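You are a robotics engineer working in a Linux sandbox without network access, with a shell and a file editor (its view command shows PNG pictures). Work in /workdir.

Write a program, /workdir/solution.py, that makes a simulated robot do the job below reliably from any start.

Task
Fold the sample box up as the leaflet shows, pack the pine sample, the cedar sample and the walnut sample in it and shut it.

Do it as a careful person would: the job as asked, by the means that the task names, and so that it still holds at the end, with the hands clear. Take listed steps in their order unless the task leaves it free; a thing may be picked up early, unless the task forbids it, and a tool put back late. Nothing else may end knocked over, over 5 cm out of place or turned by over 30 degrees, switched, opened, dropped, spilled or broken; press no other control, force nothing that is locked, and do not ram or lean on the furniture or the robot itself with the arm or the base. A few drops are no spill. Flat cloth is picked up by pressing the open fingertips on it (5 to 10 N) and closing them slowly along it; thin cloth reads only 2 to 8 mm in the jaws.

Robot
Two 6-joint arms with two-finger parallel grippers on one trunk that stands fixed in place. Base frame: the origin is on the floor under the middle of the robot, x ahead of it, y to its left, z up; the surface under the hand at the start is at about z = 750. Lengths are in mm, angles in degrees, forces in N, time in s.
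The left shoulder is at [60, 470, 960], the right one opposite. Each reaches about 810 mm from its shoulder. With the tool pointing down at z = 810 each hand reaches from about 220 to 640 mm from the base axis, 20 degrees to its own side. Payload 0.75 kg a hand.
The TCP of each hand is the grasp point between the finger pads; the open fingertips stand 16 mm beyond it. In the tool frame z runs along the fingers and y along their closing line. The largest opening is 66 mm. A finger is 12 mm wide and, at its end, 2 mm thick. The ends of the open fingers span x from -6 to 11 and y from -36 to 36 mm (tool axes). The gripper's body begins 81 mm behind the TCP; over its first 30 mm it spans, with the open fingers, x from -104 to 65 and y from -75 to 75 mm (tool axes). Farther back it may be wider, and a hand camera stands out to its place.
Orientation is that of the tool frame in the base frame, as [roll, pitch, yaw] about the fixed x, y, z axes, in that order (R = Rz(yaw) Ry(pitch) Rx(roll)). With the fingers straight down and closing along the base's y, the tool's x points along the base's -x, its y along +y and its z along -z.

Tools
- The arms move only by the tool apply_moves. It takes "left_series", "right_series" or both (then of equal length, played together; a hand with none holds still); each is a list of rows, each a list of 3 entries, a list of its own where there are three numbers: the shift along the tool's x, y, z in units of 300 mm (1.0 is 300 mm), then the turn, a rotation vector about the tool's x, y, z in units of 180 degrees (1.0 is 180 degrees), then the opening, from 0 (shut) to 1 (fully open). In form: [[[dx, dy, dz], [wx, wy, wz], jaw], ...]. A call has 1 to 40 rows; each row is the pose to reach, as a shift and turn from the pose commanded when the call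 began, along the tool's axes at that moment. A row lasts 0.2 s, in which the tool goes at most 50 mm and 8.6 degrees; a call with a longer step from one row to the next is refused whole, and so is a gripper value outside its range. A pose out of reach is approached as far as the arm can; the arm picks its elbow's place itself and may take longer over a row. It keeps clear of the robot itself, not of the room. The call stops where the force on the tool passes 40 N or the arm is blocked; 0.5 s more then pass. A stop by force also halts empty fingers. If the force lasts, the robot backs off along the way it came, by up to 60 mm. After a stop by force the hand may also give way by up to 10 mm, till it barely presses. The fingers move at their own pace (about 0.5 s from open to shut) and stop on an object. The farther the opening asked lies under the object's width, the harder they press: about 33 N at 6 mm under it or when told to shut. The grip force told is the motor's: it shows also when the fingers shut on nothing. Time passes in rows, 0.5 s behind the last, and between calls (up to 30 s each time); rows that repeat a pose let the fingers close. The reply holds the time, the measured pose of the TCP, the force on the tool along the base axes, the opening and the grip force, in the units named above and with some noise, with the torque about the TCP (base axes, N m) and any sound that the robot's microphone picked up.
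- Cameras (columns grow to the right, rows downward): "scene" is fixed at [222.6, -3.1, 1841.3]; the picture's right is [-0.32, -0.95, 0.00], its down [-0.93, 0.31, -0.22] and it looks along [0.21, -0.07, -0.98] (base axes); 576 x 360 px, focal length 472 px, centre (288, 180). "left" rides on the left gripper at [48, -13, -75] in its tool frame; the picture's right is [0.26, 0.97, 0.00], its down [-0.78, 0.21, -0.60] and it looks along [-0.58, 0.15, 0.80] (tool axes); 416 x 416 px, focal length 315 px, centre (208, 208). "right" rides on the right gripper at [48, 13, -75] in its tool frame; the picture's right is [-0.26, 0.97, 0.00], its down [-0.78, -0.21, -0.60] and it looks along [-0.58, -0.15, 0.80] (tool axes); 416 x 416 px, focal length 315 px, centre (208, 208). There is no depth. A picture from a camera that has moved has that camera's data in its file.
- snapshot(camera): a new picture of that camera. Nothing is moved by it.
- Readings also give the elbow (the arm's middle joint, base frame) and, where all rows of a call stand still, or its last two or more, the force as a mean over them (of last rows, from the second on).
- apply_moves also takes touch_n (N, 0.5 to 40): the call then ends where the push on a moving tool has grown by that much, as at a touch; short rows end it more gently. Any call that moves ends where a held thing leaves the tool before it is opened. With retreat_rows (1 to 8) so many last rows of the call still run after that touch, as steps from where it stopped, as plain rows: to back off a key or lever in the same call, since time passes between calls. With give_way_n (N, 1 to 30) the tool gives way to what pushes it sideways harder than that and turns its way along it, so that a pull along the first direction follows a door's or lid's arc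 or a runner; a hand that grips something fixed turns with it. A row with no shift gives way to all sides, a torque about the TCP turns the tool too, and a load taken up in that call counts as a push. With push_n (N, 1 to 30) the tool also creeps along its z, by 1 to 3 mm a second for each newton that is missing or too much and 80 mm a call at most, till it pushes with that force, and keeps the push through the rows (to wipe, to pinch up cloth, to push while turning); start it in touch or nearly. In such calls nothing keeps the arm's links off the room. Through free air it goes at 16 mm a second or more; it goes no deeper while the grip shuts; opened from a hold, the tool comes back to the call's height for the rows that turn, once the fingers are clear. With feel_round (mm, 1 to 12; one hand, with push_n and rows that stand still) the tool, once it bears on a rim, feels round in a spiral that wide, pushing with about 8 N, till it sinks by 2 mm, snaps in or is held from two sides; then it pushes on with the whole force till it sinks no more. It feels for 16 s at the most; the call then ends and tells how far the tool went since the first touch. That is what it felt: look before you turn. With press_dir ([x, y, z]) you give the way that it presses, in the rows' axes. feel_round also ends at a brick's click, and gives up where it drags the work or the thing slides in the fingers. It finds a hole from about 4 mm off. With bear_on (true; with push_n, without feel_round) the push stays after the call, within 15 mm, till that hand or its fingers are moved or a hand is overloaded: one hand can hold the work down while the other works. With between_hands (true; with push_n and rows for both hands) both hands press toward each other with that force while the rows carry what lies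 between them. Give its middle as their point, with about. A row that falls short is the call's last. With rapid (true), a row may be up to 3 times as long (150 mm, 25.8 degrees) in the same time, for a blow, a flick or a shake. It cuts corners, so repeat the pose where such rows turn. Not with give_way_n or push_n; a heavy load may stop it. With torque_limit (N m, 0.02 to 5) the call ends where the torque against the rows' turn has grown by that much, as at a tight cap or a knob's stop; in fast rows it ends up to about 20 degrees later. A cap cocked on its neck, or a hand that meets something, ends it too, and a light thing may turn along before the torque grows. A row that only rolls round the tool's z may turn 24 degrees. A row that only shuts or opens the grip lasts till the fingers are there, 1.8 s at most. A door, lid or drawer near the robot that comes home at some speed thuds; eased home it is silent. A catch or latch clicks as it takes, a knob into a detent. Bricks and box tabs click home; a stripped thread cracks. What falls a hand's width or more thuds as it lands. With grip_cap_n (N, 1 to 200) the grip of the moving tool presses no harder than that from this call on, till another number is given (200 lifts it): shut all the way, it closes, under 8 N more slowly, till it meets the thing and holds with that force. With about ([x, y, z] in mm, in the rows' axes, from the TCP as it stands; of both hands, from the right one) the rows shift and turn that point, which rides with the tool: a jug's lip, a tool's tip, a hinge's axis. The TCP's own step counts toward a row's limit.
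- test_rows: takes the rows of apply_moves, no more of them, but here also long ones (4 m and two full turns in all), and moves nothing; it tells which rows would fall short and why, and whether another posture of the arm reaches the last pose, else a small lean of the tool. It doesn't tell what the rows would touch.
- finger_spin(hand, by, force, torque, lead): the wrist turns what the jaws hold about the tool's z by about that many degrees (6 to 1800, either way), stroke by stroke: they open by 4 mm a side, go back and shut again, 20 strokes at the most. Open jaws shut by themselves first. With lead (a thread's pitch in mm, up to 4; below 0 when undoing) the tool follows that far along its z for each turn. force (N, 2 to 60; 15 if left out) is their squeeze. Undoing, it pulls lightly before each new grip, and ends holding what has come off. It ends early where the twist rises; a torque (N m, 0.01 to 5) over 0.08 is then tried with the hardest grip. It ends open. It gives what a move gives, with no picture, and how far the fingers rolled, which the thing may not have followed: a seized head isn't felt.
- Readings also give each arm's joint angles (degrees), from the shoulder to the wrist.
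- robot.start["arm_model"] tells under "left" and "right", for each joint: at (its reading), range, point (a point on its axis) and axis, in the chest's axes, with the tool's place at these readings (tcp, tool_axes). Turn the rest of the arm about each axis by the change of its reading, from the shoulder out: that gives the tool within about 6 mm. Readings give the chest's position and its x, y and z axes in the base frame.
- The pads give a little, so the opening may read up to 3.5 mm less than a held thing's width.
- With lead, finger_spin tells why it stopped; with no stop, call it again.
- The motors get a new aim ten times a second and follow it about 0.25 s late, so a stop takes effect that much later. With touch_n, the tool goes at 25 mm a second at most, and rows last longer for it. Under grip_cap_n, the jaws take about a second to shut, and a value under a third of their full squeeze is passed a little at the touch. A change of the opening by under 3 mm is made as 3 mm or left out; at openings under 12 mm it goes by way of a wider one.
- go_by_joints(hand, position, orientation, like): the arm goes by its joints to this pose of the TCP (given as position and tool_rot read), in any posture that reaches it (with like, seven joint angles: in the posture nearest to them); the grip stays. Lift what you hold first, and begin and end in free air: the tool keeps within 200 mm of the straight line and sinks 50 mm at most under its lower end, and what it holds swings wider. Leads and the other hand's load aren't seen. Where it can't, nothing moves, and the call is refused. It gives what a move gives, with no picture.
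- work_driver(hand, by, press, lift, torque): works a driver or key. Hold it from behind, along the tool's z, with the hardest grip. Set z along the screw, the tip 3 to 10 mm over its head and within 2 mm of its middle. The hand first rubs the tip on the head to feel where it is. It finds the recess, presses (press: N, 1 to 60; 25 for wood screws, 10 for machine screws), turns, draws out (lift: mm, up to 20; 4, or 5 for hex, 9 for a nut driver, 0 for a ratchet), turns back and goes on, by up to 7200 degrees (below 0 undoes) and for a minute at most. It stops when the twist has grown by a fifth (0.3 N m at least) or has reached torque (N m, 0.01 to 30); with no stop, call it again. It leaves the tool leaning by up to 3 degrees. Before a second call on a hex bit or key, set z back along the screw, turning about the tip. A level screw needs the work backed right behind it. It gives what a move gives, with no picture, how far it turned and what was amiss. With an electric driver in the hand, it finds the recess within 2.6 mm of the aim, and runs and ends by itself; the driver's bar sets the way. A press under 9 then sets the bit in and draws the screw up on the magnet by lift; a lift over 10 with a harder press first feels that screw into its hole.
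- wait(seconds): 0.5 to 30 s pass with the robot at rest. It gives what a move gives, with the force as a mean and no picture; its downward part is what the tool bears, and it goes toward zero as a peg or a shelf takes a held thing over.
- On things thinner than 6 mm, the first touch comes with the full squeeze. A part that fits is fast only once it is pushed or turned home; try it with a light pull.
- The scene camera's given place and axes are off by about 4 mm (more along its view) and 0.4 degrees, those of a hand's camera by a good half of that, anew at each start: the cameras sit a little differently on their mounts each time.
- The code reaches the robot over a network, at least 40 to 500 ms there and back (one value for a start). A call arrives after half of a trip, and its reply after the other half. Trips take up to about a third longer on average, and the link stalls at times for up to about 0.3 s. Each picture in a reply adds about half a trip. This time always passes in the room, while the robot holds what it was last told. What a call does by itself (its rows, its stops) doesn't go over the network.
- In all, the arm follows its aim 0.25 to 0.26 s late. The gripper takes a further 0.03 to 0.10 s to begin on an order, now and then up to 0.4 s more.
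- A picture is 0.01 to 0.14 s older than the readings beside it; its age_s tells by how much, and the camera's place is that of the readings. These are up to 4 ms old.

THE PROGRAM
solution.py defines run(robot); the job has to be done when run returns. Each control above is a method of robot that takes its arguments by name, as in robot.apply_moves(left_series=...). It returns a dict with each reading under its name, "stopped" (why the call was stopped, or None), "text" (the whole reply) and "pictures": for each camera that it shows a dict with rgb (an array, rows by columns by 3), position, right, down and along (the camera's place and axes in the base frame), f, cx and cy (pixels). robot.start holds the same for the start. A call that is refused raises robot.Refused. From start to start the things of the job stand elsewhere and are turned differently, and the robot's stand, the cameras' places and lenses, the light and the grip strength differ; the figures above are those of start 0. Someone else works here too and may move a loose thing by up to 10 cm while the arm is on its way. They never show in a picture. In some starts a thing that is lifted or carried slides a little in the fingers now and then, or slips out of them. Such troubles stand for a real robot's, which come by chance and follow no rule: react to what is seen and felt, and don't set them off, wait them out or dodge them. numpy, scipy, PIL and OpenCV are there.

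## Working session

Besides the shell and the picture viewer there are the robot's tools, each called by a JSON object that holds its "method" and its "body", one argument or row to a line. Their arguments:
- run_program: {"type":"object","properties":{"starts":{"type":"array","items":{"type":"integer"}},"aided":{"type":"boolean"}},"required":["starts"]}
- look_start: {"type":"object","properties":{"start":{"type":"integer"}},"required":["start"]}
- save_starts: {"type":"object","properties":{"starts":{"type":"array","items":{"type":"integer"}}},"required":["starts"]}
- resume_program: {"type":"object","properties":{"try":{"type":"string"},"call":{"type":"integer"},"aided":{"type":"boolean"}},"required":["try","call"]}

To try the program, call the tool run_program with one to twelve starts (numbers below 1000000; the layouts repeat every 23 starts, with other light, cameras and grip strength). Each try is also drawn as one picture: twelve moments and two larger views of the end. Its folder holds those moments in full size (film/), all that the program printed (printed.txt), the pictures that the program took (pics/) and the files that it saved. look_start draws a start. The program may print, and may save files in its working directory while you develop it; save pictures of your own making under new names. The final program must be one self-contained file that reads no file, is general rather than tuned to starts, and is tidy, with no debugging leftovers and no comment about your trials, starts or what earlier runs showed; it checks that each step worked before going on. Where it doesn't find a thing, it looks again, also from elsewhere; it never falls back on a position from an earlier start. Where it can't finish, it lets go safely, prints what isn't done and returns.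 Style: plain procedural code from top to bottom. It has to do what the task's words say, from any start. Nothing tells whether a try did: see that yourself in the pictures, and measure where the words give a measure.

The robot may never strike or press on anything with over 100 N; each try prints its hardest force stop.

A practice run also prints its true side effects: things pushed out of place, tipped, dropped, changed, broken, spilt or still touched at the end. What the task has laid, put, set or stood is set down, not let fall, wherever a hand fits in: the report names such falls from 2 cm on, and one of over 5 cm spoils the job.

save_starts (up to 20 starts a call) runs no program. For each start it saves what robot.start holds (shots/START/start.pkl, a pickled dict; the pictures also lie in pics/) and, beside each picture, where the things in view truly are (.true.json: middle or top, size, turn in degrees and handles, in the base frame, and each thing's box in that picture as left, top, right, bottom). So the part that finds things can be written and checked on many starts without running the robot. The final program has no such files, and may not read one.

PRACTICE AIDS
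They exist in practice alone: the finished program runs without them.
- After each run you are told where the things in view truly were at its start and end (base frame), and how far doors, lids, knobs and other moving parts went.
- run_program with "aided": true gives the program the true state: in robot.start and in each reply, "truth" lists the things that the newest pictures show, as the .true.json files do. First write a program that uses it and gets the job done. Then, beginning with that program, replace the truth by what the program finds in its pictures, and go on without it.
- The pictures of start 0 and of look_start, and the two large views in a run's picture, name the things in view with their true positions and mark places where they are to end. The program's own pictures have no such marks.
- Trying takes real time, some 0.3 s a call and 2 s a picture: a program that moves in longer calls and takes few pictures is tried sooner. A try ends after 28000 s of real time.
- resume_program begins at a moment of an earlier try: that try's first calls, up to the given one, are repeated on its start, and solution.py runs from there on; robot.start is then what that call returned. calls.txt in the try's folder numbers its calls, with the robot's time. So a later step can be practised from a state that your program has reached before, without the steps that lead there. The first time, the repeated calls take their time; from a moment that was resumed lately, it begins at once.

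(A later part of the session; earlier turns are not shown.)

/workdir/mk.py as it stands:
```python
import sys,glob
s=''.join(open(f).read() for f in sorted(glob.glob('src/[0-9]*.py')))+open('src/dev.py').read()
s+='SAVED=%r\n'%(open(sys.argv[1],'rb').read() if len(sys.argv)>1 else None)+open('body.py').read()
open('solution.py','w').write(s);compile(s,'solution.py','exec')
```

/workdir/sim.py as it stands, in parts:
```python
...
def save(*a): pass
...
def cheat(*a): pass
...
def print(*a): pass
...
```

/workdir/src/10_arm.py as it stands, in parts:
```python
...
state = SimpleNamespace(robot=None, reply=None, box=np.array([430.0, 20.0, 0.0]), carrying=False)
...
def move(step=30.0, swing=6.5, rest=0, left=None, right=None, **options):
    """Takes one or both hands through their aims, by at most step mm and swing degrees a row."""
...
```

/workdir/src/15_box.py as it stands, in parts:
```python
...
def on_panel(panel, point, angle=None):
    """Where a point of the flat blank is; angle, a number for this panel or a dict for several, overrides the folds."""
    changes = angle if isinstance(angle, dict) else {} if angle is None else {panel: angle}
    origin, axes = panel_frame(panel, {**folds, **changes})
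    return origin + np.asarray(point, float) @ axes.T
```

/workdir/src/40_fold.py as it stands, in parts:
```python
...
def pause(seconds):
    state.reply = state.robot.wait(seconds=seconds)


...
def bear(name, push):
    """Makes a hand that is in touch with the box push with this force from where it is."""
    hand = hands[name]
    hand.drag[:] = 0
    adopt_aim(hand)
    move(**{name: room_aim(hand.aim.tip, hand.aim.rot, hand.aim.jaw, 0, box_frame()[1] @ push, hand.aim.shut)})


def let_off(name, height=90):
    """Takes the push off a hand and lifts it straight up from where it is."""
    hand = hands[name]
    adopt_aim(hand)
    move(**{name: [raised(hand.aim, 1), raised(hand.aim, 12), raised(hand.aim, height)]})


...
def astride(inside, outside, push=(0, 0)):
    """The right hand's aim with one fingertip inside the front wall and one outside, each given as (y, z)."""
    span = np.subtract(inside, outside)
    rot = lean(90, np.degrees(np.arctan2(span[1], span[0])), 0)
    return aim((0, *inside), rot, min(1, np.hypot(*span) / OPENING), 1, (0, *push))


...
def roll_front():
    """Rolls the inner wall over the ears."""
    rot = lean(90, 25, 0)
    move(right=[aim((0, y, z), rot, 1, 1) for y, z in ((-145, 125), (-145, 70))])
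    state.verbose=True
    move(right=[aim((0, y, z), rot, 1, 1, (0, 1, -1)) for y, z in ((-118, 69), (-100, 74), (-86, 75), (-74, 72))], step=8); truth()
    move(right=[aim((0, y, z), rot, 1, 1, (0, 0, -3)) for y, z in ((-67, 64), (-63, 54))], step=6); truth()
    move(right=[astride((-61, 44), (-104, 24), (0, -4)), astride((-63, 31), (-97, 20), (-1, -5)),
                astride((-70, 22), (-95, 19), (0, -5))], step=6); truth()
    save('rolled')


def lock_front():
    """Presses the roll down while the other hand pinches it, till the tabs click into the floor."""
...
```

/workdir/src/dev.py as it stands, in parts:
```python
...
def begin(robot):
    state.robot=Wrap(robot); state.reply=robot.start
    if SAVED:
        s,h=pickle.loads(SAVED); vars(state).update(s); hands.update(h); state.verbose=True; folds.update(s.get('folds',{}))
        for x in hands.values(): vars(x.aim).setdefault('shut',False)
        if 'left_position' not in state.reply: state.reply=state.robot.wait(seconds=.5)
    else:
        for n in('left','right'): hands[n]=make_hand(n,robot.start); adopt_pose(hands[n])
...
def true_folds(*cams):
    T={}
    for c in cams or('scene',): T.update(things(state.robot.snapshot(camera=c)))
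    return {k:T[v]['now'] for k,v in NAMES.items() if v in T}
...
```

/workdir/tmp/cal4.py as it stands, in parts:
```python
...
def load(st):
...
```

{"method": "resume_program", "body": {
  "try": "034_start0",
  "call": 164,
  "aided": true
}}

```text
start 0: the program ran to its end; ended at 318 s after 51 calls; force stops 0; side effects: sample box inner is still touched; picture: runs/044_start0/film.png
truly, at the start (base frame, mm): sample box middle [456.0, 33.0, 751.0], turned -10.0 degrees; pine sample middle [325.0, -287.0, 763.0], turned -91.0 degrees; sample box inside top [456.0, 35.0, 753.0], turned -10.0 degrees; cedar sample middle [509.0, -255.0, 763.0], turned -90.0 degrees; walnut sample middle [571.0, -342.0, 763.0], turned -80.0 degrees; sample box left side middle [346.0, 53.0, 751.0], turned to 0.0 degrees (shut 90.0, open 0.0); sample box left back ear middle [367.0, 168.0, 751.0], turned to 0.0 degrees (shut 90.0, open 0.0); sample box left front ear middle [325.0, -62.0, 751.0], turned to -0.0 degrees (shut 90.0, open 0.0); sample box inner wall middle [425.0, -139.0, 751.0], turned to 0.0 degrees (shut 90.0, open 0.0); sample box wall top middle [430.0, -111.0, 751.0], turned to -0.0 degrees (shut 90.0, open 0.0); sample box back wall middle [477.0, 149.0, 751.0], turned to -0.0 degrees (shut 90.0, open 0.0); sample box front wall middle [435.0, -82.0, 751.0], turned to -0.0 degrees (shut 90.0, open 0.0); sample box right front ear middle [545.0, -103.0, 751.0], turned to -0.0 degrees (shut 90.0, open 0.0); sample box right side middle [566.0, 13.0, 751.0], turned to 0.0 degrees (shut 90.0, open 0.0); sample box left lid wing middle [398.0, 280.0, 751.0], turned to 0.0 degrees (shut 90.0, open 0.0); sample box right back ear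 middle [587.0, 128.0, 751.0], turned to 0.0 degrees (shut 90.0, open 0.0)
truly, at the end (base frame, mm): sample box middle [426.0, 124.0, 751.0], turned -11.0 degrees; pine sample middle [325.0, -287.0, 763.0], turned -91.0 degrees; sample box inside top [427.0, 126.0, 753.0], turned -11.0 degrees; cedar sample middle [509.0, -255.0, 763.0], turned -90.0 degrees; walnut sample middle [571.0, -342.0, 763.0], turned -80.0 degrees; sample box wall top middle [402.0, -2.0, 791.0], turned to 9.3 degrees (shut 90.0, open 0.0); sample box front wall middle [405.0, 17.0, 770.0], turned to 45.8 degrees (shut 90.0, open 0.0); sample box inner wall middle [400.0, -13.0, 817.0], turned to 15.0 degrees (shut 90.0, open 0.0); sample box left front ear middle [348.0, 49.0, 782.0], turned to 88.4 degrees (shut 90.0, open 0.0); sample box right front ear middle [469.0, 26.0, 780.0], turned to 88.4 degrees (shut 90.0, open 0.0); sample box left side middle [337.0, 142.0, 777.0], turned to 79.0 degrees (shut 90.0, open 0.0); sample box right side middle [514.0, 107.0, 777.0], turned to 83.2 degrees (shut 90.0, open 0.0); sample box left back ear middle [381.0, 223.0, 782.0], turned to 90.5 degrees (shut 90.0, open 0.0); sample box right back ear middle [504.0, 201.0, 780.0], turned to 87.2 degrees (shut 90.0, open 0.0); sample box back wall middle [449.0, 240.0, 751.0], turned to 0.0 degrees (shut 90.0, open 0.0); sample box left lid wing middle [371.0, 372.0, 752.0], turned to 0.2 degrees (shut 90.0, open 0.0)
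truly, parts that move: sample box left side turns from 90 (shut) to 0 (open) degrees: 0 at the start, 0 to 85.6 on the way, 79 at the end; sample box left back ear turns from 90 (shut) to 0 (open) degrees: 0 at the start, 0 to 90.8 on the way, 90.5 at the end; sample box left front ear turns from 90 (shut) to 0 (open) degrees: -0 at the start, -0 to 123.8 on the way, 88.4 at the end; sample box inner wall turns from 90 (shut) to 0 (open) degrees: 0 at the start, 0 to 40.6 on the way, 15 at the end; sample box wall top turns from 90 (shut) to 0 (open) degrees: -0 at the start, -0 to 22.1 on the way, 9.3 at the end; sample box back wall turns from 90 (shut) to 0 (open) degrees: -0 at the start, -0 to 4.7 on the way, 0 at the end; sample box front wall turns from 90 (shut) to 0 (open) degrees: -0 at the start, -0.1 to 82.7 on the way, 45.8 at the end; sample box right front ear turns from 90 (shut) to 0 (open) degrees: -0 at the start, -0 to 88.5 on the way, 88.4 at the end
rim [23.3 46.6] 52.068487318471924
  T 417 86 751 -1.0 0 iw=19 wt=9
  T 417 86 751 -1.0 0 fw=6 iw=24 wt=12
  T 417 86 751 -1.0 0 iw=32 wt=16
  T 417 86 757 -1.0 4 bw=4 fw=41 iw=19 wt=11
  T 417 86 751 -1.0 0 bw=0 fw=82 iw=33 rfe=88
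  T 417 86 751 -1.0 0 fw=45 iw=20 wt=9
SAVED wall call 186
#190 r 295 tip [  0.3 -75.5  71.7] e [ 0.3 -1.5 -0.3] r0.4 F [ -9 -10   2] w65.9/0
  T 417 86 751 -1.0 0 iw=18
#192 r 296 tip [ -0.4 -66.7  48.8] e [-0.4 -3.7 -5.2] r0.8 F [ -8 -10   2] w65.8/0
  T 417 86 751 -1.0 0 
#194 r 299 tip [  4.  -75.9  19.2] e [ 4.  -5.9 -2.8] r0.8 F [-11 -15   5] w26.1/2
  T 417 86 751 -1.0 0 fw=74 iw=16
SAVED rolled call 195
#198 l 301 tip [-4.3 67.7 79.6] e [-0.4 -1.2 -0. ] r0.3 F [-1  0 -5] w0.0/27
#199 l 304 tip [-69.9 -85.5  66.3] e [-1.9  0.5  0.3] r0.4 F [-3 10  3] w0.0/26
#200 l 305 tip [-68.5 -86.2  65.2] e [-0.5 -0.2 -0.8] r0.1 F [-2  9  3] w0.0/26
#201 l 306 tip [-71.2 -84.6  48.8] e [-3.2  1.4 -7.2] r1.0 F [ 1 -2  4] w0.0/26
  T 416 110 751 -1.0 0 fw=52
#203 l 307 tip [-77.6 -78.8  34.7] e [ -6.5   5.7 -14.1] r2.4 F [ 0 -2  3] w0.0/26
  T 416 110 751 -1.0 0 
#205 r 309 tip [  1.1 -77.8  17.8] e [ 1.1  2.2 -0.2] r0.7 F [-11 -13   2] w15.4/8
  T 416 107 751 -2.0 0 fw=64 iw=12 lfe=90
#207 r 310 tip [  1.2 -78.4  18.2] e [1.2 5.6 0.2] r1.1 F [14 18 -3] w13.4/33
  T 416 107 751 -1.0 0 iw=9 lfe=103 ls=84
#209 l 311 tip [-80.1 -78.6  34. ] e [-1.1  0.1 -0.6] r2.2 F [ 2 -3 21] w0.0/26
  T 416 107 752 -1.0 0 fw=66 iw=6 lfe=109
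SAVED locked call 210
#211 l 313 tip [-82.3 -77.1  39.6] e [-2.3  1.5 -7.4] r0.8 F [  2  -7 -10] w0.0/26
#212 l 314 tip [-87.6 -43.3  63.2] e [-15.6 -13.3  -6.8] r2.7 F [  1 -20 -11] w0.0/26
#213 r 315 tip [  2.8 -62.2  20.8] e [ 2.8 -2.2  2.8] r0.6 F [-13 -16   2] w49.8/0
  T 426 124 751 -11.0 0 fw=46 iw=15 lfe=88 ls=79
```

```bash
cd /workdir
python3 - <<'E'
s=open('src/40_fold.py').read()
s=s.replace("((-145, 125), (-145, 70))","((-172, 125), (-172, 70))").replace("((-118, 69), (-100, 74)","((-138, 62), (-118, 69), (-100, 74)")
open('src/40_fold.py','w').write(s)
E
cat > body.py <<'E'
def run(robot):
    begin(robot); state.verbose=False
    cheat(); state.box[1]+=1; roll_front(); cheat(); state.box[1]+=1; lock_front()
E
python3 mk.py runs/044_start0/state_wall.pkl
```

```text
(no output)
```

{"method": "resume_program", "body": {
  "try": "044_start0",
  "call": 186,
  "aided": true
}}

```text
start 0: the program ran to its end; ended at 321 s after 31 calls; force stops 0; side effects: sample box inner is still touched; picture: runs/045_start0/film.png
truly, at the start (base frame, mm): sample box middle [456.0, 33.0, 751.0], turned -10.0 degrees; pine sample middle [325.0, -287.0, 763.0], turned -91.0 degrees; sample box inside top [456.0, 35.0, 753.0], turned -10.0 degrees; cedar sample middle [509.0, -255.0, 763.0], turned -90.0 degrees; walnut sample middle [571.0, -342.0, 763.0], turned -80.0 degrees; sample box left side middle [346.0, 53.0, 751.0], turned to 0.0 degrees (shut 90.0, open 0.0); sample box left back ear middle [367.0, 168.0, 751.0], turned to 0.0 degrees (shut 90.0, open 0.0); sample box left front ear middle [325.0, -62.0, 751.0], turned to -0.0 degrees (shut 90.0, open 0.0); sample box inner wall middle [425.0, -139.0, 751.0], turned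 to 0.0 degrees (shut 90.0, open 0.0); sample box wall top middle [430.0, -111.0, 751.0], turned to -0.0 degrees (shut 90.0, open 0.0); sample box back wall middle [477.0, 149.0, 751.0], turned to -0.0 degrees (shut 90.0, open 0.0); sample box front wall middle [435.0, -82.0, 751.0], turned to -0.0 degrees (shut 90.0, open 0.0); sample box right front ear middle [545.0, -103.0, 751.0], turned to -0.0 degrees (shut 90.0, open 0.0); sample box right side middle [566.0, 13.0, 751.0], turned to 0.0 degrees (shut 90.0, open 0.0); sample box left lid wing middle [398.0, 280.0, 751.0], turned to 0.0 degrees (shut 90.0, open 0.0); sample box right back ear middle [587.0, 128.0, 751.0], turned to 0.0 degrees (shut 90.0, open 0.0)
truly, at the end (base frame, mm): sample box middle [413.0, 83.0, 751.0], turned 1.0 degrees; pine sample middle [325.0, -287.0, 763.0], turned -91.0 degrees; sample box inside top [413.0, 85.0, 753.0], turned 1.0 degrees; cedar sample middle [509.0, -255.0, 763.0], turned -90.0 degrees; walnut sample middle [571.0, -342.0, 763.0], turned -80.0 degrees; sample box inner wall middle [414.0, 11.0, 796.0], turned to 77.2 degrees (shut 90.0, open 0.0); sample box wall top middle [414.0, -14.0, 805.0], turned to 46.9 degrees (shut 90.0, open 0.0); sample box front wall middle [414.0, -12.0, 777.0], turned to 81.7 degrees (shut 90.0, open 0.0); sample box right front ear middle [473.0, -5.0, 778.0], turned to 88.8 degrees (shut 90.0, open 0.0); sample box left side middle [326.0, 82.0, 777.0], turned to 87.5 degrees (shut 90.0, open 0.0); sample box right side middle [501.0, 84.0, 777.0], turned to 87.5 degrees (shut 90.0, open 0.0); sample box left back ear middle [353.0, 170.0, 778.0], turned to 90.5 degrees (shut 90.0, open 0.0); sample box right back ear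 middle [472.0, 173.0, 778.0], turned to 87.1 degrees (shut 90.0, open 0.0); sample box back wall middle [412.0, 200.0, 751.0], turned to -0.0 degrees (shut 90.0, open 0.0); sample box left lid wing middle [309.0, 315.0, 752.0], turned to 0.2 degrees (shut 90.0, open 0.0); sample box lid middle [411.0, 312.0, 751.0], turned to 0.0 degrees (shut 90.0, open 0.0)
truly, parts that move: sample box left side turns from 90 (shut) to 0 (open) degrees: 0 at the start, 0 to 88.3 on the way, 87.5 at the end; sample box left back ear turns from 90 (shut) to 0 (open) degrees: 0 at the start, 0 to 90.8 on the way, 90.5 at the end; sample box left front ear turns from 90 (shut) to 0 (open) degrees: -0 at the start, -0 to 109.3 on the way, 88.8 at the end; sample box inner wall turns from 90 (shut) to 0 (open) degrees: 0 at the start, 0 to 111.2 on the way, 77.2 at the end; sample box wall top turns from 90 (shut) to 0 (open) degrees: -0 at the start, -0 to 69 on the way, 46.9 at the end; sample box back wall turns from 90 (shut) to 0 (open) degrees: -0 at the start, -0.5 to 3.7 on the way, -0 at the end; sample box front wall turns from 90 (shut) to 0 (open) degrees: -0 at the start, -0.1 to 91.6 on the way, 81.7 at the end; sample box right front ear turns from 90 (shut) to 0 (open) degrees: -0 at the start, -0 to 102.2 on the way, 88.8 at the end
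#190 r 296 tip [  3.  -79.6  71. ] e [ 3.  -5.6 -1. ] r0.5 F [-11 -13   3] w65.4/0
  T 417 86 751 -1.0 0 fw=91 iw=30 lfe=97 rfe=94 wt=19
#192 r 298 tip [  4.7 -67.3  57.3] e [ 4.7 -4.3  3.3] r0.7 F [ -9 -11   8] w65.8/0
  T 417 86 751 -1.0 0 iw=38 lfe=109 rfe=102 wt=52
#194 r 300 tip [  4.4 -71.2  25.2] e [ 4.4 -1.2  3.2] r0.7 F [ -8 -10   7] w24.2/3
  T 417 86 751 -1.0 0 fw=88 iw=96 lfe=89 rfe=89 rs=87 wt=58
SAVED rolled call 195
#198 l 302 tip [-4.4 68.1 80.4] e [-0.6 -0.7  0.7] r0.3 F [ 0  0 -5] w0.0/26
#199 l 305 tip [-69.9 -85.5  66. ] e [-1.9  0.5  0. ] r0.4 F [-3  9  2] w0.0/26
#200 l 306 tip [-68.4 -87.7  66.8] e [-0.4 -1.7  0.8] r0.4 F [-1  5  3] w0.0/26
#201 l 307 tip [-68.8 -86.3  64.9] e [-0.8 -0.3 -1.1] r0.3 F [ 0 -3  2] w0.0/26
#202 l 308 tip [-68.8 -85.3  56.5] e [-0.8  0.7  0.5] r0.7 F [-2  0  9] w0.0/25
  T 417 86 752 -1.0 0 iw=98
#204 l 310 tip [-69.  -84.9  56.1] e [-0.1  0.5 -0.4] r1.3 F [ 4 -7 11] w0.0/26
  T 417 86 752 -1.0 0 iw=92 wt=62
#206 r 311 tip [  2.3 -80.9  18.9] e [ 2.3 -0.9  0.9] r0.5 F [-11 -16   0] w14.2/3 stopped in row 4 (right hand): the held thing left the tool; the commanded pose is now the measured one
#207 r 312 tip [  2.3 -79.9  21.5] e [2.3 0.1 3.5] r0.5 F [-13 -17  -2] w14.4/4
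#207 l 312 tip [-70.2 -83.5  56.2] e [-1.4  1.8 -0.3] r1.9 F [0 1 5] w0.0/26
  T 416 86 753 -1.0 1 iw=105 ls=88 wt=67
#209 r 313 tip [  2.4 -82.9  21.1] e [2.4 1.1 3.1] r0.9 F [17 19 -5] w8.6/13
  T 414 88 753 1.0 1 fw=90 iw=111 wt=69
#211 l 314 tip [-70.6 -82.   55.3] e [-0.8  0.8 -0.5] r2.9 F [ 2 -3 13] w0.0/26
  T 414 88 753 1.0 1 
SAVED locked call 212
#213 l 316 tip [-67.6 -85.1  78. ] e [ 2.9 -3.1  9.6] r1.3 F [ 0  0 -6] w0.0/26
#214 l 317 tip [-70.7 -34.   78.1] e [ 1.3 -4.   8.1] r1.6 F [ 1 -9 -4] w0.0/26
#215 r 319 tip [  4.4 -54.1  37.7] e [ 4.4  5.9 19.7] r2.2 F [-13 -16   2] w49.6/0
  T 413 83 751 1.0 0 fw=82 iw=77 wt=47
```

```bash
cd /workdir
cat >> src/dev.py <<'E'
def front(tag=''):
    f=true_folds(); a={k:f.get(k,np.nan) for k in('front wall','wall top','inner wall')}
    print('  ',tag,*a.values(),'sides',f.get('near side'),f.get('far side'),'tab',on_panel('inner wall',(0,-201,1.5),a)[1:] if np.isfinite(list(a.values())).all() else '')
E
cat > body.py <<'E'
def run(robot):
    begin(robot); front()
    move(right=astride((-80, 20), (-91.5, 20), (0, -3)), rest=3); front('w11.5')
    for f in (28,34):
        bear('left',(0,0,-f)); pause(2); front(f)
    move(right=astride((-82, 20), (-90, 20), (0, -3)), rest=3); front('w8')
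    move(right=astride((-84, 20), (-88, 20), (0, -3)), rest=3); front('w4')
    move(right=astride((-80, 20), (-91.5, 20), (0, -3)), rest=3); front('w11.5')
    move(right=astride((-75, 20), (-93, 20), (0, -3)), rest=3); front('w18')
    move(right=astride((-82, 20), (-90, 20), (0, -3)), rest=3); front('w8')
E
python3 mk.py runs/045_start0/state_locked.pkl
```

```text
(no output)
```

{"method": "resume_program", "body": {
  "try": "045_start0",
  "call": 212,
  "aided": true
}}

```text
start 0: the program ran to its end; ended at 330 s after 19 calls; force stops 0; side effects: sample box front is still touched; sample box roll is still touched; sample box inner is still touched; picture: runs/046_start0/film.png
truly, at the start (base frame, mm): sample box middle [456.0, 33.0, 751.0], turned -10.0 degrees; pine sample middle [325.0, -287.0, 763.0], turned -91.0 degrees; sample box inside top [456.0, 35.0, 753.0], turned -10.0 degrees; cedar sample middle [509.0, -255.0, 763.0], turned -90.0 degrees; walnut sample middle [571.0, -342.0, 763.0], turned -80.0 degrees; sample box left side middle [346.0, 53.0, 751.0], turned to 0.0 degrees (shut 90.0, open 0.0); sample box left back ear middle [367.0, 168.0, 751.0], turned to 0.0 degrees (shut 90.0, open 0.0); sample box left front ear middle [325.0, -62.0, 751.0], turned to -0.0 degrees (shut 90.0, open 0.0); sample box inner wall middle [425.0, -139.0, 751.0], turned to 0.0 degrees (shut 90.0, open 0.0); sample box wall top middle [430.0, -111.0, 751.0], turned to -0.0 degrees (shut 90.0, open 0.0); sample box back wall middle [477.0, 149.0, 751.0], turned to -0.0 degrees (shut 90.0, open 0.0); sample box front wall middle [435.0, -82.0, 751.0], turned to -0.0 degrees (shut 90.0, open 0.0); sample box right front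 ear middle [545.0, -103.0, 751.0], turned to -0.0 degrees (shut 90.0, open 0.0); sample box right side middle [566.0, 13.0, 751.0], turned to 0.0 degrees (shut 90.0, open 0.0); sample box left lid wing middle [398.0, 280.0, 751.0], turned to 0.0 degrees (shut 90.0, open 0.0); sample box right back ear middle [587.0, 128.0, 751.0], turned to 0.0 degrees (shut 90.0, open 0.0)
truly, at the end (base frame, mm): sample box middle [409.0, 93.0, 751.0], turned 3.0 degrees; pine sample middle [325.0, -287.0, 763.0], turned -91.0 degrees; sample box inside top [409.0, 94.0, 753.0], turned 3.0 degrees; cedar sample middle [509.0, -255.0, 763.0], turned -90.0 degrees; walnut sample middle [571.0, -342.0, 763.0], turned -80.0 degrees; sample box wall top middle [413.0, 5.0, 804.0], turned to 68.9 degrees (shut 90.0, open 0.0); sample box inner wall middle [412.0, 9.0, 780.0], turned to 109.2 degrees (shut 90.0, open 0.0); sample box front wall middle [413.0, 1.0, 777.0], turned to 90.4 degrees (shut 90.0, open 0.0); sample box right front ear middle [470.0, 7.0, 778.0], turned to 90.0 degrees (shut 90.0, open 0.0); sample box left side middle [322.0, 89.0, 777.0], turned to 88.3 degrees (shut 90.0, open 0.0); sample box right side middle [496.0, 96.0, 777.0], turned to 88.3 degrees (shut 90.0, open 0.0); sample box left back ear middle [346.0, 178.0, 778.0], turned to 90.6 degrees (shut 90.0, open 0.0); sample box right back ear middle [463.0, 185.0, 778.0], turned to 87.1 degrees (shut 90.0, open 0.0); sample box back wall middle [404.0, 210.0, 752.0], turned to -0.0 degrees (shut 90.0, open 0.0); sample box lid middle [399.0, 322.0, 752.0], turned to -0.0 degrees (shut 90.0, open 0.0); sample box left lid wing middle [297.0, 321.0, 752.0], turned to 0.2 degrees (shut 90.0, open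 0.0)
truly, parts that move: sample box left side turns from 90 (shut) to 0 (open) degrees: 0 at the start, 0 to 88.3 on the way, 88.3 at the end; sample box left back ear turns from 90 (shut) to 0 (open) degrees: 0 at the start, 0 to 90.7 on the way, 90.6 at the end; sample box left front ear turns from 90 (shut) to 0 (open) degrees: -0 at the start, -0 to 109.3 on the way, 89.9 at the end; sample box inner wall turns from 90 (shut) to 0 (open) degrees: 0 at the start, 0 to 111.2 on the way, 109.2 at the end; sample box wall top turns from 90 (shut) to 0 (open) degrees: -0 at the start, -0 to 69.1 on the way, 68.9 at the end; sample box back wall turns from 90 (shut) to 0 (open) degrees: -0 at the start, -0.5 to 0.3 on the way, -0 at the end; sample box front wall turns from 90 (shut) to 0 (open) degrees: -0 at the start, -0 to 91.6 on the way, 90.4 at the end; sample box right front ear turns from 90 (shut) to 0 (open) degrees: -0 at the start, -0 to 102.2 on the way, 90 at the end
    90.4 68.9 111.1 sides 88.3 88.3 tab [-85.    3.5]
#214 r 316 tip [  3.1 -78.3  30. ] e [ 3.1  1.7 10. ] r1.1 F [-10 -13   1] w11.8/0
   w11.5 90.3 69.0 109.3 sides 88.3 88.3 tab [-83.5   3.6]
#216 l 317 tip [-71.3 -80.8  54.9] e [-0.2  0.5 -0.3] r3.0 F [ 4 -2 19] w0.0/26
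   28 90.5 68.9 109.3 sides 88.3 88.3 tab [-83.4   3.5]
#219 l 320 tip [-72.  -80.5  54.5] e [-0.5  0.1 -0.4] r3.2 F [ 5 -4 25] w0.0/26
   34 90.5 69.1 109.0 sides 88.3 88.3 tab [-83.3   3.5]
#222 r 324 tip [  3.1 -79.1  30.2] e [ 3.1  2.9 10.2] r1.2 F [ -6 -10   1] w9.3/20
   w8 90.5 68.8 109.2 sides 88.3 88.3 tab [-83.3   3.6]
#224 r 326 tip [  2.9 -79.3  30.1] e [ 2.9  4.7 10.1] r1.2 F [8 5 3] w9.1/28
   w4 90.5 68.8 109.4 sides 88.3 88.3 tab [-83.4   3.6]
#226 r 327 tip [  3.2 -77.4  30.2] e [ 3.2  2.6 10.2] r1.2 F [ -9 -13   1] w11.2/0
   w11.5 90.5 69.0 109.1 sides 88.3 88.3 tab [-83.3   3.5]
#228 r 329 tip [  4.6 -72.2  32.4] e [ 4.6  2.8 12.4] r1.5 F [-12 -16   1] w18.2/0
   w18 90.5 69.0 109.0 sides 88.3 88.3 tab [-83.2   3.5]
#230 r 330 tip [  4.4 -77.2  32. ] e [ 4.4  4.8 12. ] r1.7 F [11 13  5] w9.4/17
   w8 90.4 68.9 109.2 sides 88.3 88.3 tab [-83.3   3.6]
```

```bash
cd /workdir; python3 - <<'E'
import cv2
im=cv2.imread('runs/046_start0/film.png'); print(im.shape)
cv2.imwrite('tmp/m.png',cv2.resize(im[600:,740:1180],None,fx=2,fy=2,interpolation=cv2.INTER_CUBIC))
E
python3 - <<'E'
import json,glob,numpy as np,collections
acc=collections.defaultdict(list)
for s in range(23):
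    T={}
    for f in glob.glob('/workdir/shots/%d/pics/*.true.json'%s):
        d=json.load(open(f)); d=d['things'] if isinstance(d,dict) else d
        T.update({t['name']:t for t in d})
    b=T['sample box']
    P=[(np.array(t['centre'][:2])-b['centre'][:2]) for n,t in T.items() if n in('sample box lid','sample box lid flap')]
    a=np.radians(b['yaw'])
    if 'sample box lid' in T and 'sample box inner wall' in T:
        v=np.array(T['sample box lid']['centre'][:2])-T['sample box inner wall']['centre'][:2]; a=np.arctan2(-v[0],v[1])
    R=np.array([[np.cos(a),-np.sin(a)],[np.sin(a),np.cos(a)]])
    for n,t in T.items():
        if n.startswith('sample box ') and 'pivot' in t:
            acc[n].append(np.r_[(np.array(t['centre'][:2])-b['centre'][:2])@R,(np.array(t['pivot'][:2])-b['centre'][:2])@R,((np.array(t['handles'][0][:2])-b['centre'][:2])@R if 'handles' in t else [0,0])])
for n,v in sorted(acc.items()): print(n[11:],len(v),np.mean(v,0).round(1))
E
```

```text
(1000, 1280, 3)
back wall 23 [-0.000e+00  1.173e+02 -1.000e-01  9.170e+01  0.000e+00  0.000e+00]
front wall 23 [-1.000e-01 -1.173e+02 -0.000e+00 -9.160e+01  0.000e+00  0.000e+00]
inner wall 22 [-1.000e-01 -1.746e+02  0.000e+00 -1.495e+02 -1.000e-01 -1.916e+02]
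left back ear 23 [-112.   116.7 -112.9   88.2 -101.8  138.6]
left front ear 23 [-112.  -117.5 -112.8  -88.2 -101.7 -140.2]
left lid wing 19 [-102.   232.8  -82.   229.3 -117.   244.5]
left side 23 [-1.123e+02  0.000e+00 -8.660e+01  1.000e-01  0.000e+00  0.000e+00]
lid 17 [-2.000e-01  2.292e+02 -1.000e-01  1.425e+02  0.000e+00  0.000e+00]
right back ear 22 [112.  116.7 112.6  88.3 107.7 138.7]
right front ear 12 [ 112.2 -117.3  112.7  -88.   107.8 -140. ]
right side 23 [1.122e+02 1.000e-01 8.640e+01 0.000e+00 0.000e+00 0.000e+00]
wall top 23 [-1.000e-01 -1.462e+02 -0.000e+00 -1.425e+02  0.000e+00  0.000e+00]
```

View /workdir/tmp/m.png

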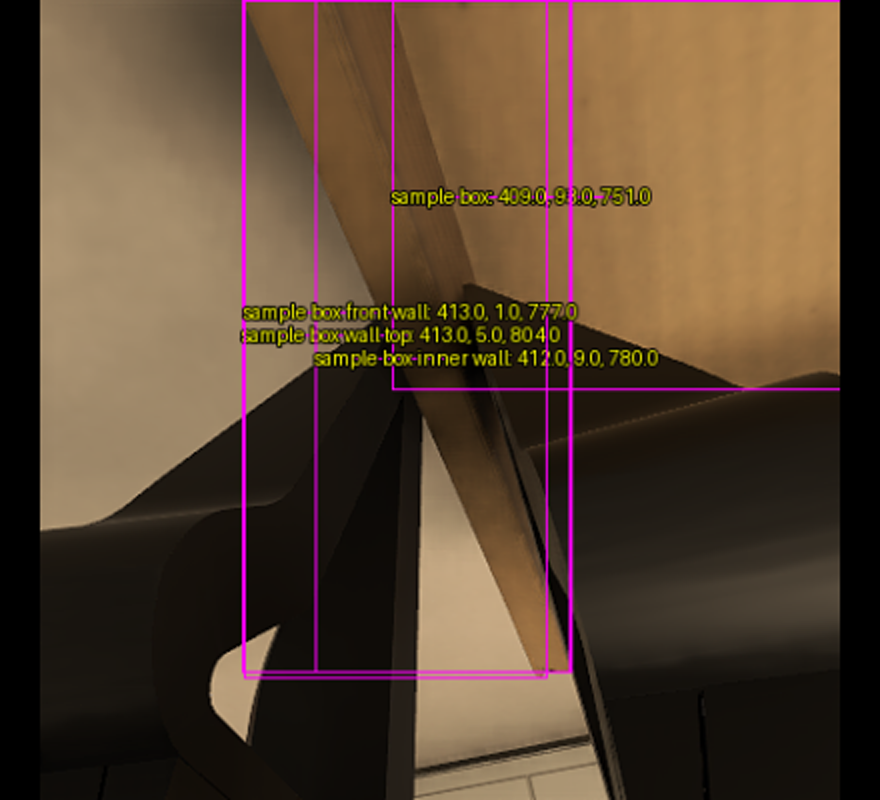

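```bash
cd /workdir; cat > body.py <<'E'
def run(robot):
    begin(robot); front()
    bear('left',(0,0,-32)); pause(1); front(32)
    for z,f in((18,10),(14,16),(10,18)):
        move(right=astride((-84, z), (-92, z), (0, -f)), step=3); front(f)
    move(right=astride((-80, 14), (-95, 14), (0, 0)), rest=2); front('open')
    pause(2); front()
    let_off('left', 13); pause(2); front()
    save('locked')
E
python3 mk.py runs/045_start0/state_locked.pkl
```

```text
(no output)
```

{"method": "resume_program", "body": {
  "try": "045_start0",
  "call": 212,
  "aided": true
}}

```text
start 0: the program ran to its end; ended at 330 s after 17 calls; force stops 0; side effects: none; picture: runs/047_start0/film.png
truly, at the start (base frame, mm): sample box middle [456.0, 33.0, 751.0], turned -10.0 degrees; pine sample middle [325.0, -287.0, 763.0], turned -91.0 degrees; sample box inside top [456.0, 35.0, 753.0], turned -10.0 degrees; cedar sample middle [509.0, -255.0, 763.0], turned -90.0 degrees; walnut sample middle [571.0, -342.0, 763.0], turned -80.0 degrees; sample box left side middle [346.0, 53.0, 751.0], turned to 0.0 degrees (shut 90.0, open 0.0); sample box left back ear middle [367.0, 168.0, 751.0], turned to 0.0 degrees (shut 90.0, open 0.0); sample box left front ear middle [325.0, -62.0, 751.0], turned to -0.0 degrees (shut 90.0, open 0.0); sample box inner wall middle [425.0, -139.0, 751.0], turned to 0.0 degrees (shut 90.0, open 0.0); sample box wall top middle [430.0, -111.0, 751.0], turned to -0.0 degrees (shut 90.0, open 0.0); sample box back wall middle [477.0, 149.0, 751.0], turned to -0.0 degrees (shut 90.0, open 0.0); sample box front wall middle [435.0, -82.0, 751.0], turned to -0.0 degrees (shut 90.0, open 0.0); sample box right front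 ear middle [545.0, -103.0, 751.0], turned to -0.0 degrees (shut 90.0, open 0.0); sample box right side middle [566.0, 13.0, 751.0], turned to 0.0 degrees (shut 90.0, open 0.0); sample box left lid wing middle [398.0, 280.0, 751.0], turned to 0.0 degrees (shut 90.0, open 0.0); sample box right back ear middle [587.0, 128.0, 751.0], turned to 0.0 degrees (shut 90.0, open 0.0)
truly, at the end (base frame, mm): sample box middle [412.0, 89.0, 751.0], turned 0.0 degrees; pine sample middle [325.0, -287.0, 763.0], turned -91.0 degrees; sample box inside top [412.0, 91.0, 753.0], turned 0.0 degrees; cedar sample middle [509.0, -255.0, 763.0], turned -90.0 degrees; walnut sample middle [571.0, -342.0, 763.0], turned -80.0 degrees; sample box inner wall middle [411.0, 5.0, 777.0], turned to 89.4 degrees (shut 90.0, open 0.0); sample box front wall middle [411.0, -2.0, 777.0], turned to 89.4 degrees (shut 90.0, open 0.0); sample box wall top middle [411.0, 1.0, 803.0], turned to 89.8 degrees (shut 90.0, open 0.0); sample box left side middle [325.0, 90.0, 777.0], turned to 89.3 degrees (shut 90.0, open 0.0); sample box right side middle [498.0, 89.0, 777.0], turned to 89.3 degrees (shut 90.0, open 0.0); sample box right back ear middle [470.0, 179.0, 777.0], turned to 87.2 degrees (shut 90.0, open 0.0); sample box left back ear middle [354.0, 178.0, 777.0], turned to 90.6 degrees (shut 90.0, open 0.0); sample box back wall middle [412.0, 207.0, 752.0], turned to 0.0 degrees (shut 90.0, open 0.0); sample box lid middle [413.0, 319.0, 752.0], turned to -0.0 degrees (shut 90.0, open 0.0); sample box left lid wing middle [311.0, 323.0, 752.0], turned to 0.2 degrees (shut 90.0, open 0.0); leaflet middle [758.0, -10.0, 883.0], turned -83.0 degrees
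truly, parts that move: sample box left side turns from 90 (shut) to 0 (open) degrees: 0 at the start, 0 to 89.3 on the way, 89.3 at the end; sample box left back ear turns from 90 (shut) to 0 (open) degrees: 0 at the start, 0 to 90.6 on the way, 90.6 at the end; sample box left front ear turns from 90 (shut) to 0 (open) degrees: -0 at the start, -0 to -0 on the way, -0 at the end; sample box inner wall turns from 90 (shut) to 0 (open) degrees: 0 at the start, 0 to 111.1 on the way, 89.4 at the end; sample box wall top turns from 90 (shut) to 0 (open) degrees: -0 at the start, -0 to 89.8 on the way, 89.8 at the end; sample box back wall turns from 90 (shut) to 0 (open) degrees: -0 at the start, -0 to 0.4 on the way, 0 at the end; sample box front wall turns from 90 (shut) to 0 (open) degrees: -0 at the start, -0 to 90.5 on the way, 89.4 at the end; sample box right front ear turns from 90 (shut) to 0 (open) degrees: -0 at the start, -0 to -0 on the way, -0 at the end
    90.4 68.9 111.1 sides 88.3 88.3 tab [-85.    3.5]
#214 l 316 tip [-71.7 -81.4  54.6] e [-1.2  0.6 -0.8] r3.6 F [ 5 -5 23] w0.0/26
   32 90.5 77.4 102.9 sides 88.7 88.7 tab [-85.    2.5]
#217 r 318 tip [  0.9 -81.8  21.4] e [0.9 2.2 3.4] r0.6 F [ 0 -1  3] w8.8/13 heard: click, click
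   10 90.5 79.5 100.9 sides 88.8 88.8 tab [-85.1   2.3]
#219 r 319 tip [  0.8 -81.7  19.2] e [0.8 2.3 5.2] r0.8 F [-8 -8 14] w8.8/13
   16 90.5 80.8 99.6 sides 88.8 88.8 tab [-85.    2.1]
#221 r 320 tip [  1.1 -81.7  17.7] e [1.1 2.3 7.7] r0.9 F [ 1  1 16] w9.0/13
   18 90.5 83.0 97.5 sides 88.9 88.9 tab [-85.1   1.9]
#223 r 322 tip [  1.3 -77.1  15.8] e [1.3 2.9 1.8] r0.6 F [ 1  2 -6] w16.2/0
   open 90.5 87.8 91.4 sides 89.1 89.1 tab [-83.9   1.3]
    90.5 89.7 89.5 sides 89.2 89.2 tab [-83.9   1.1]
#227 l 327 tip [-69.5 -82.8  75.1] e [ 2.8 -3.3  9.6] r1.1 F [-2  0 -7] w0.0/26
    89.4 89.8 89.4 sides 89.3 89.3 tab [-83.9   1.2]
SAVED locked call 229
```

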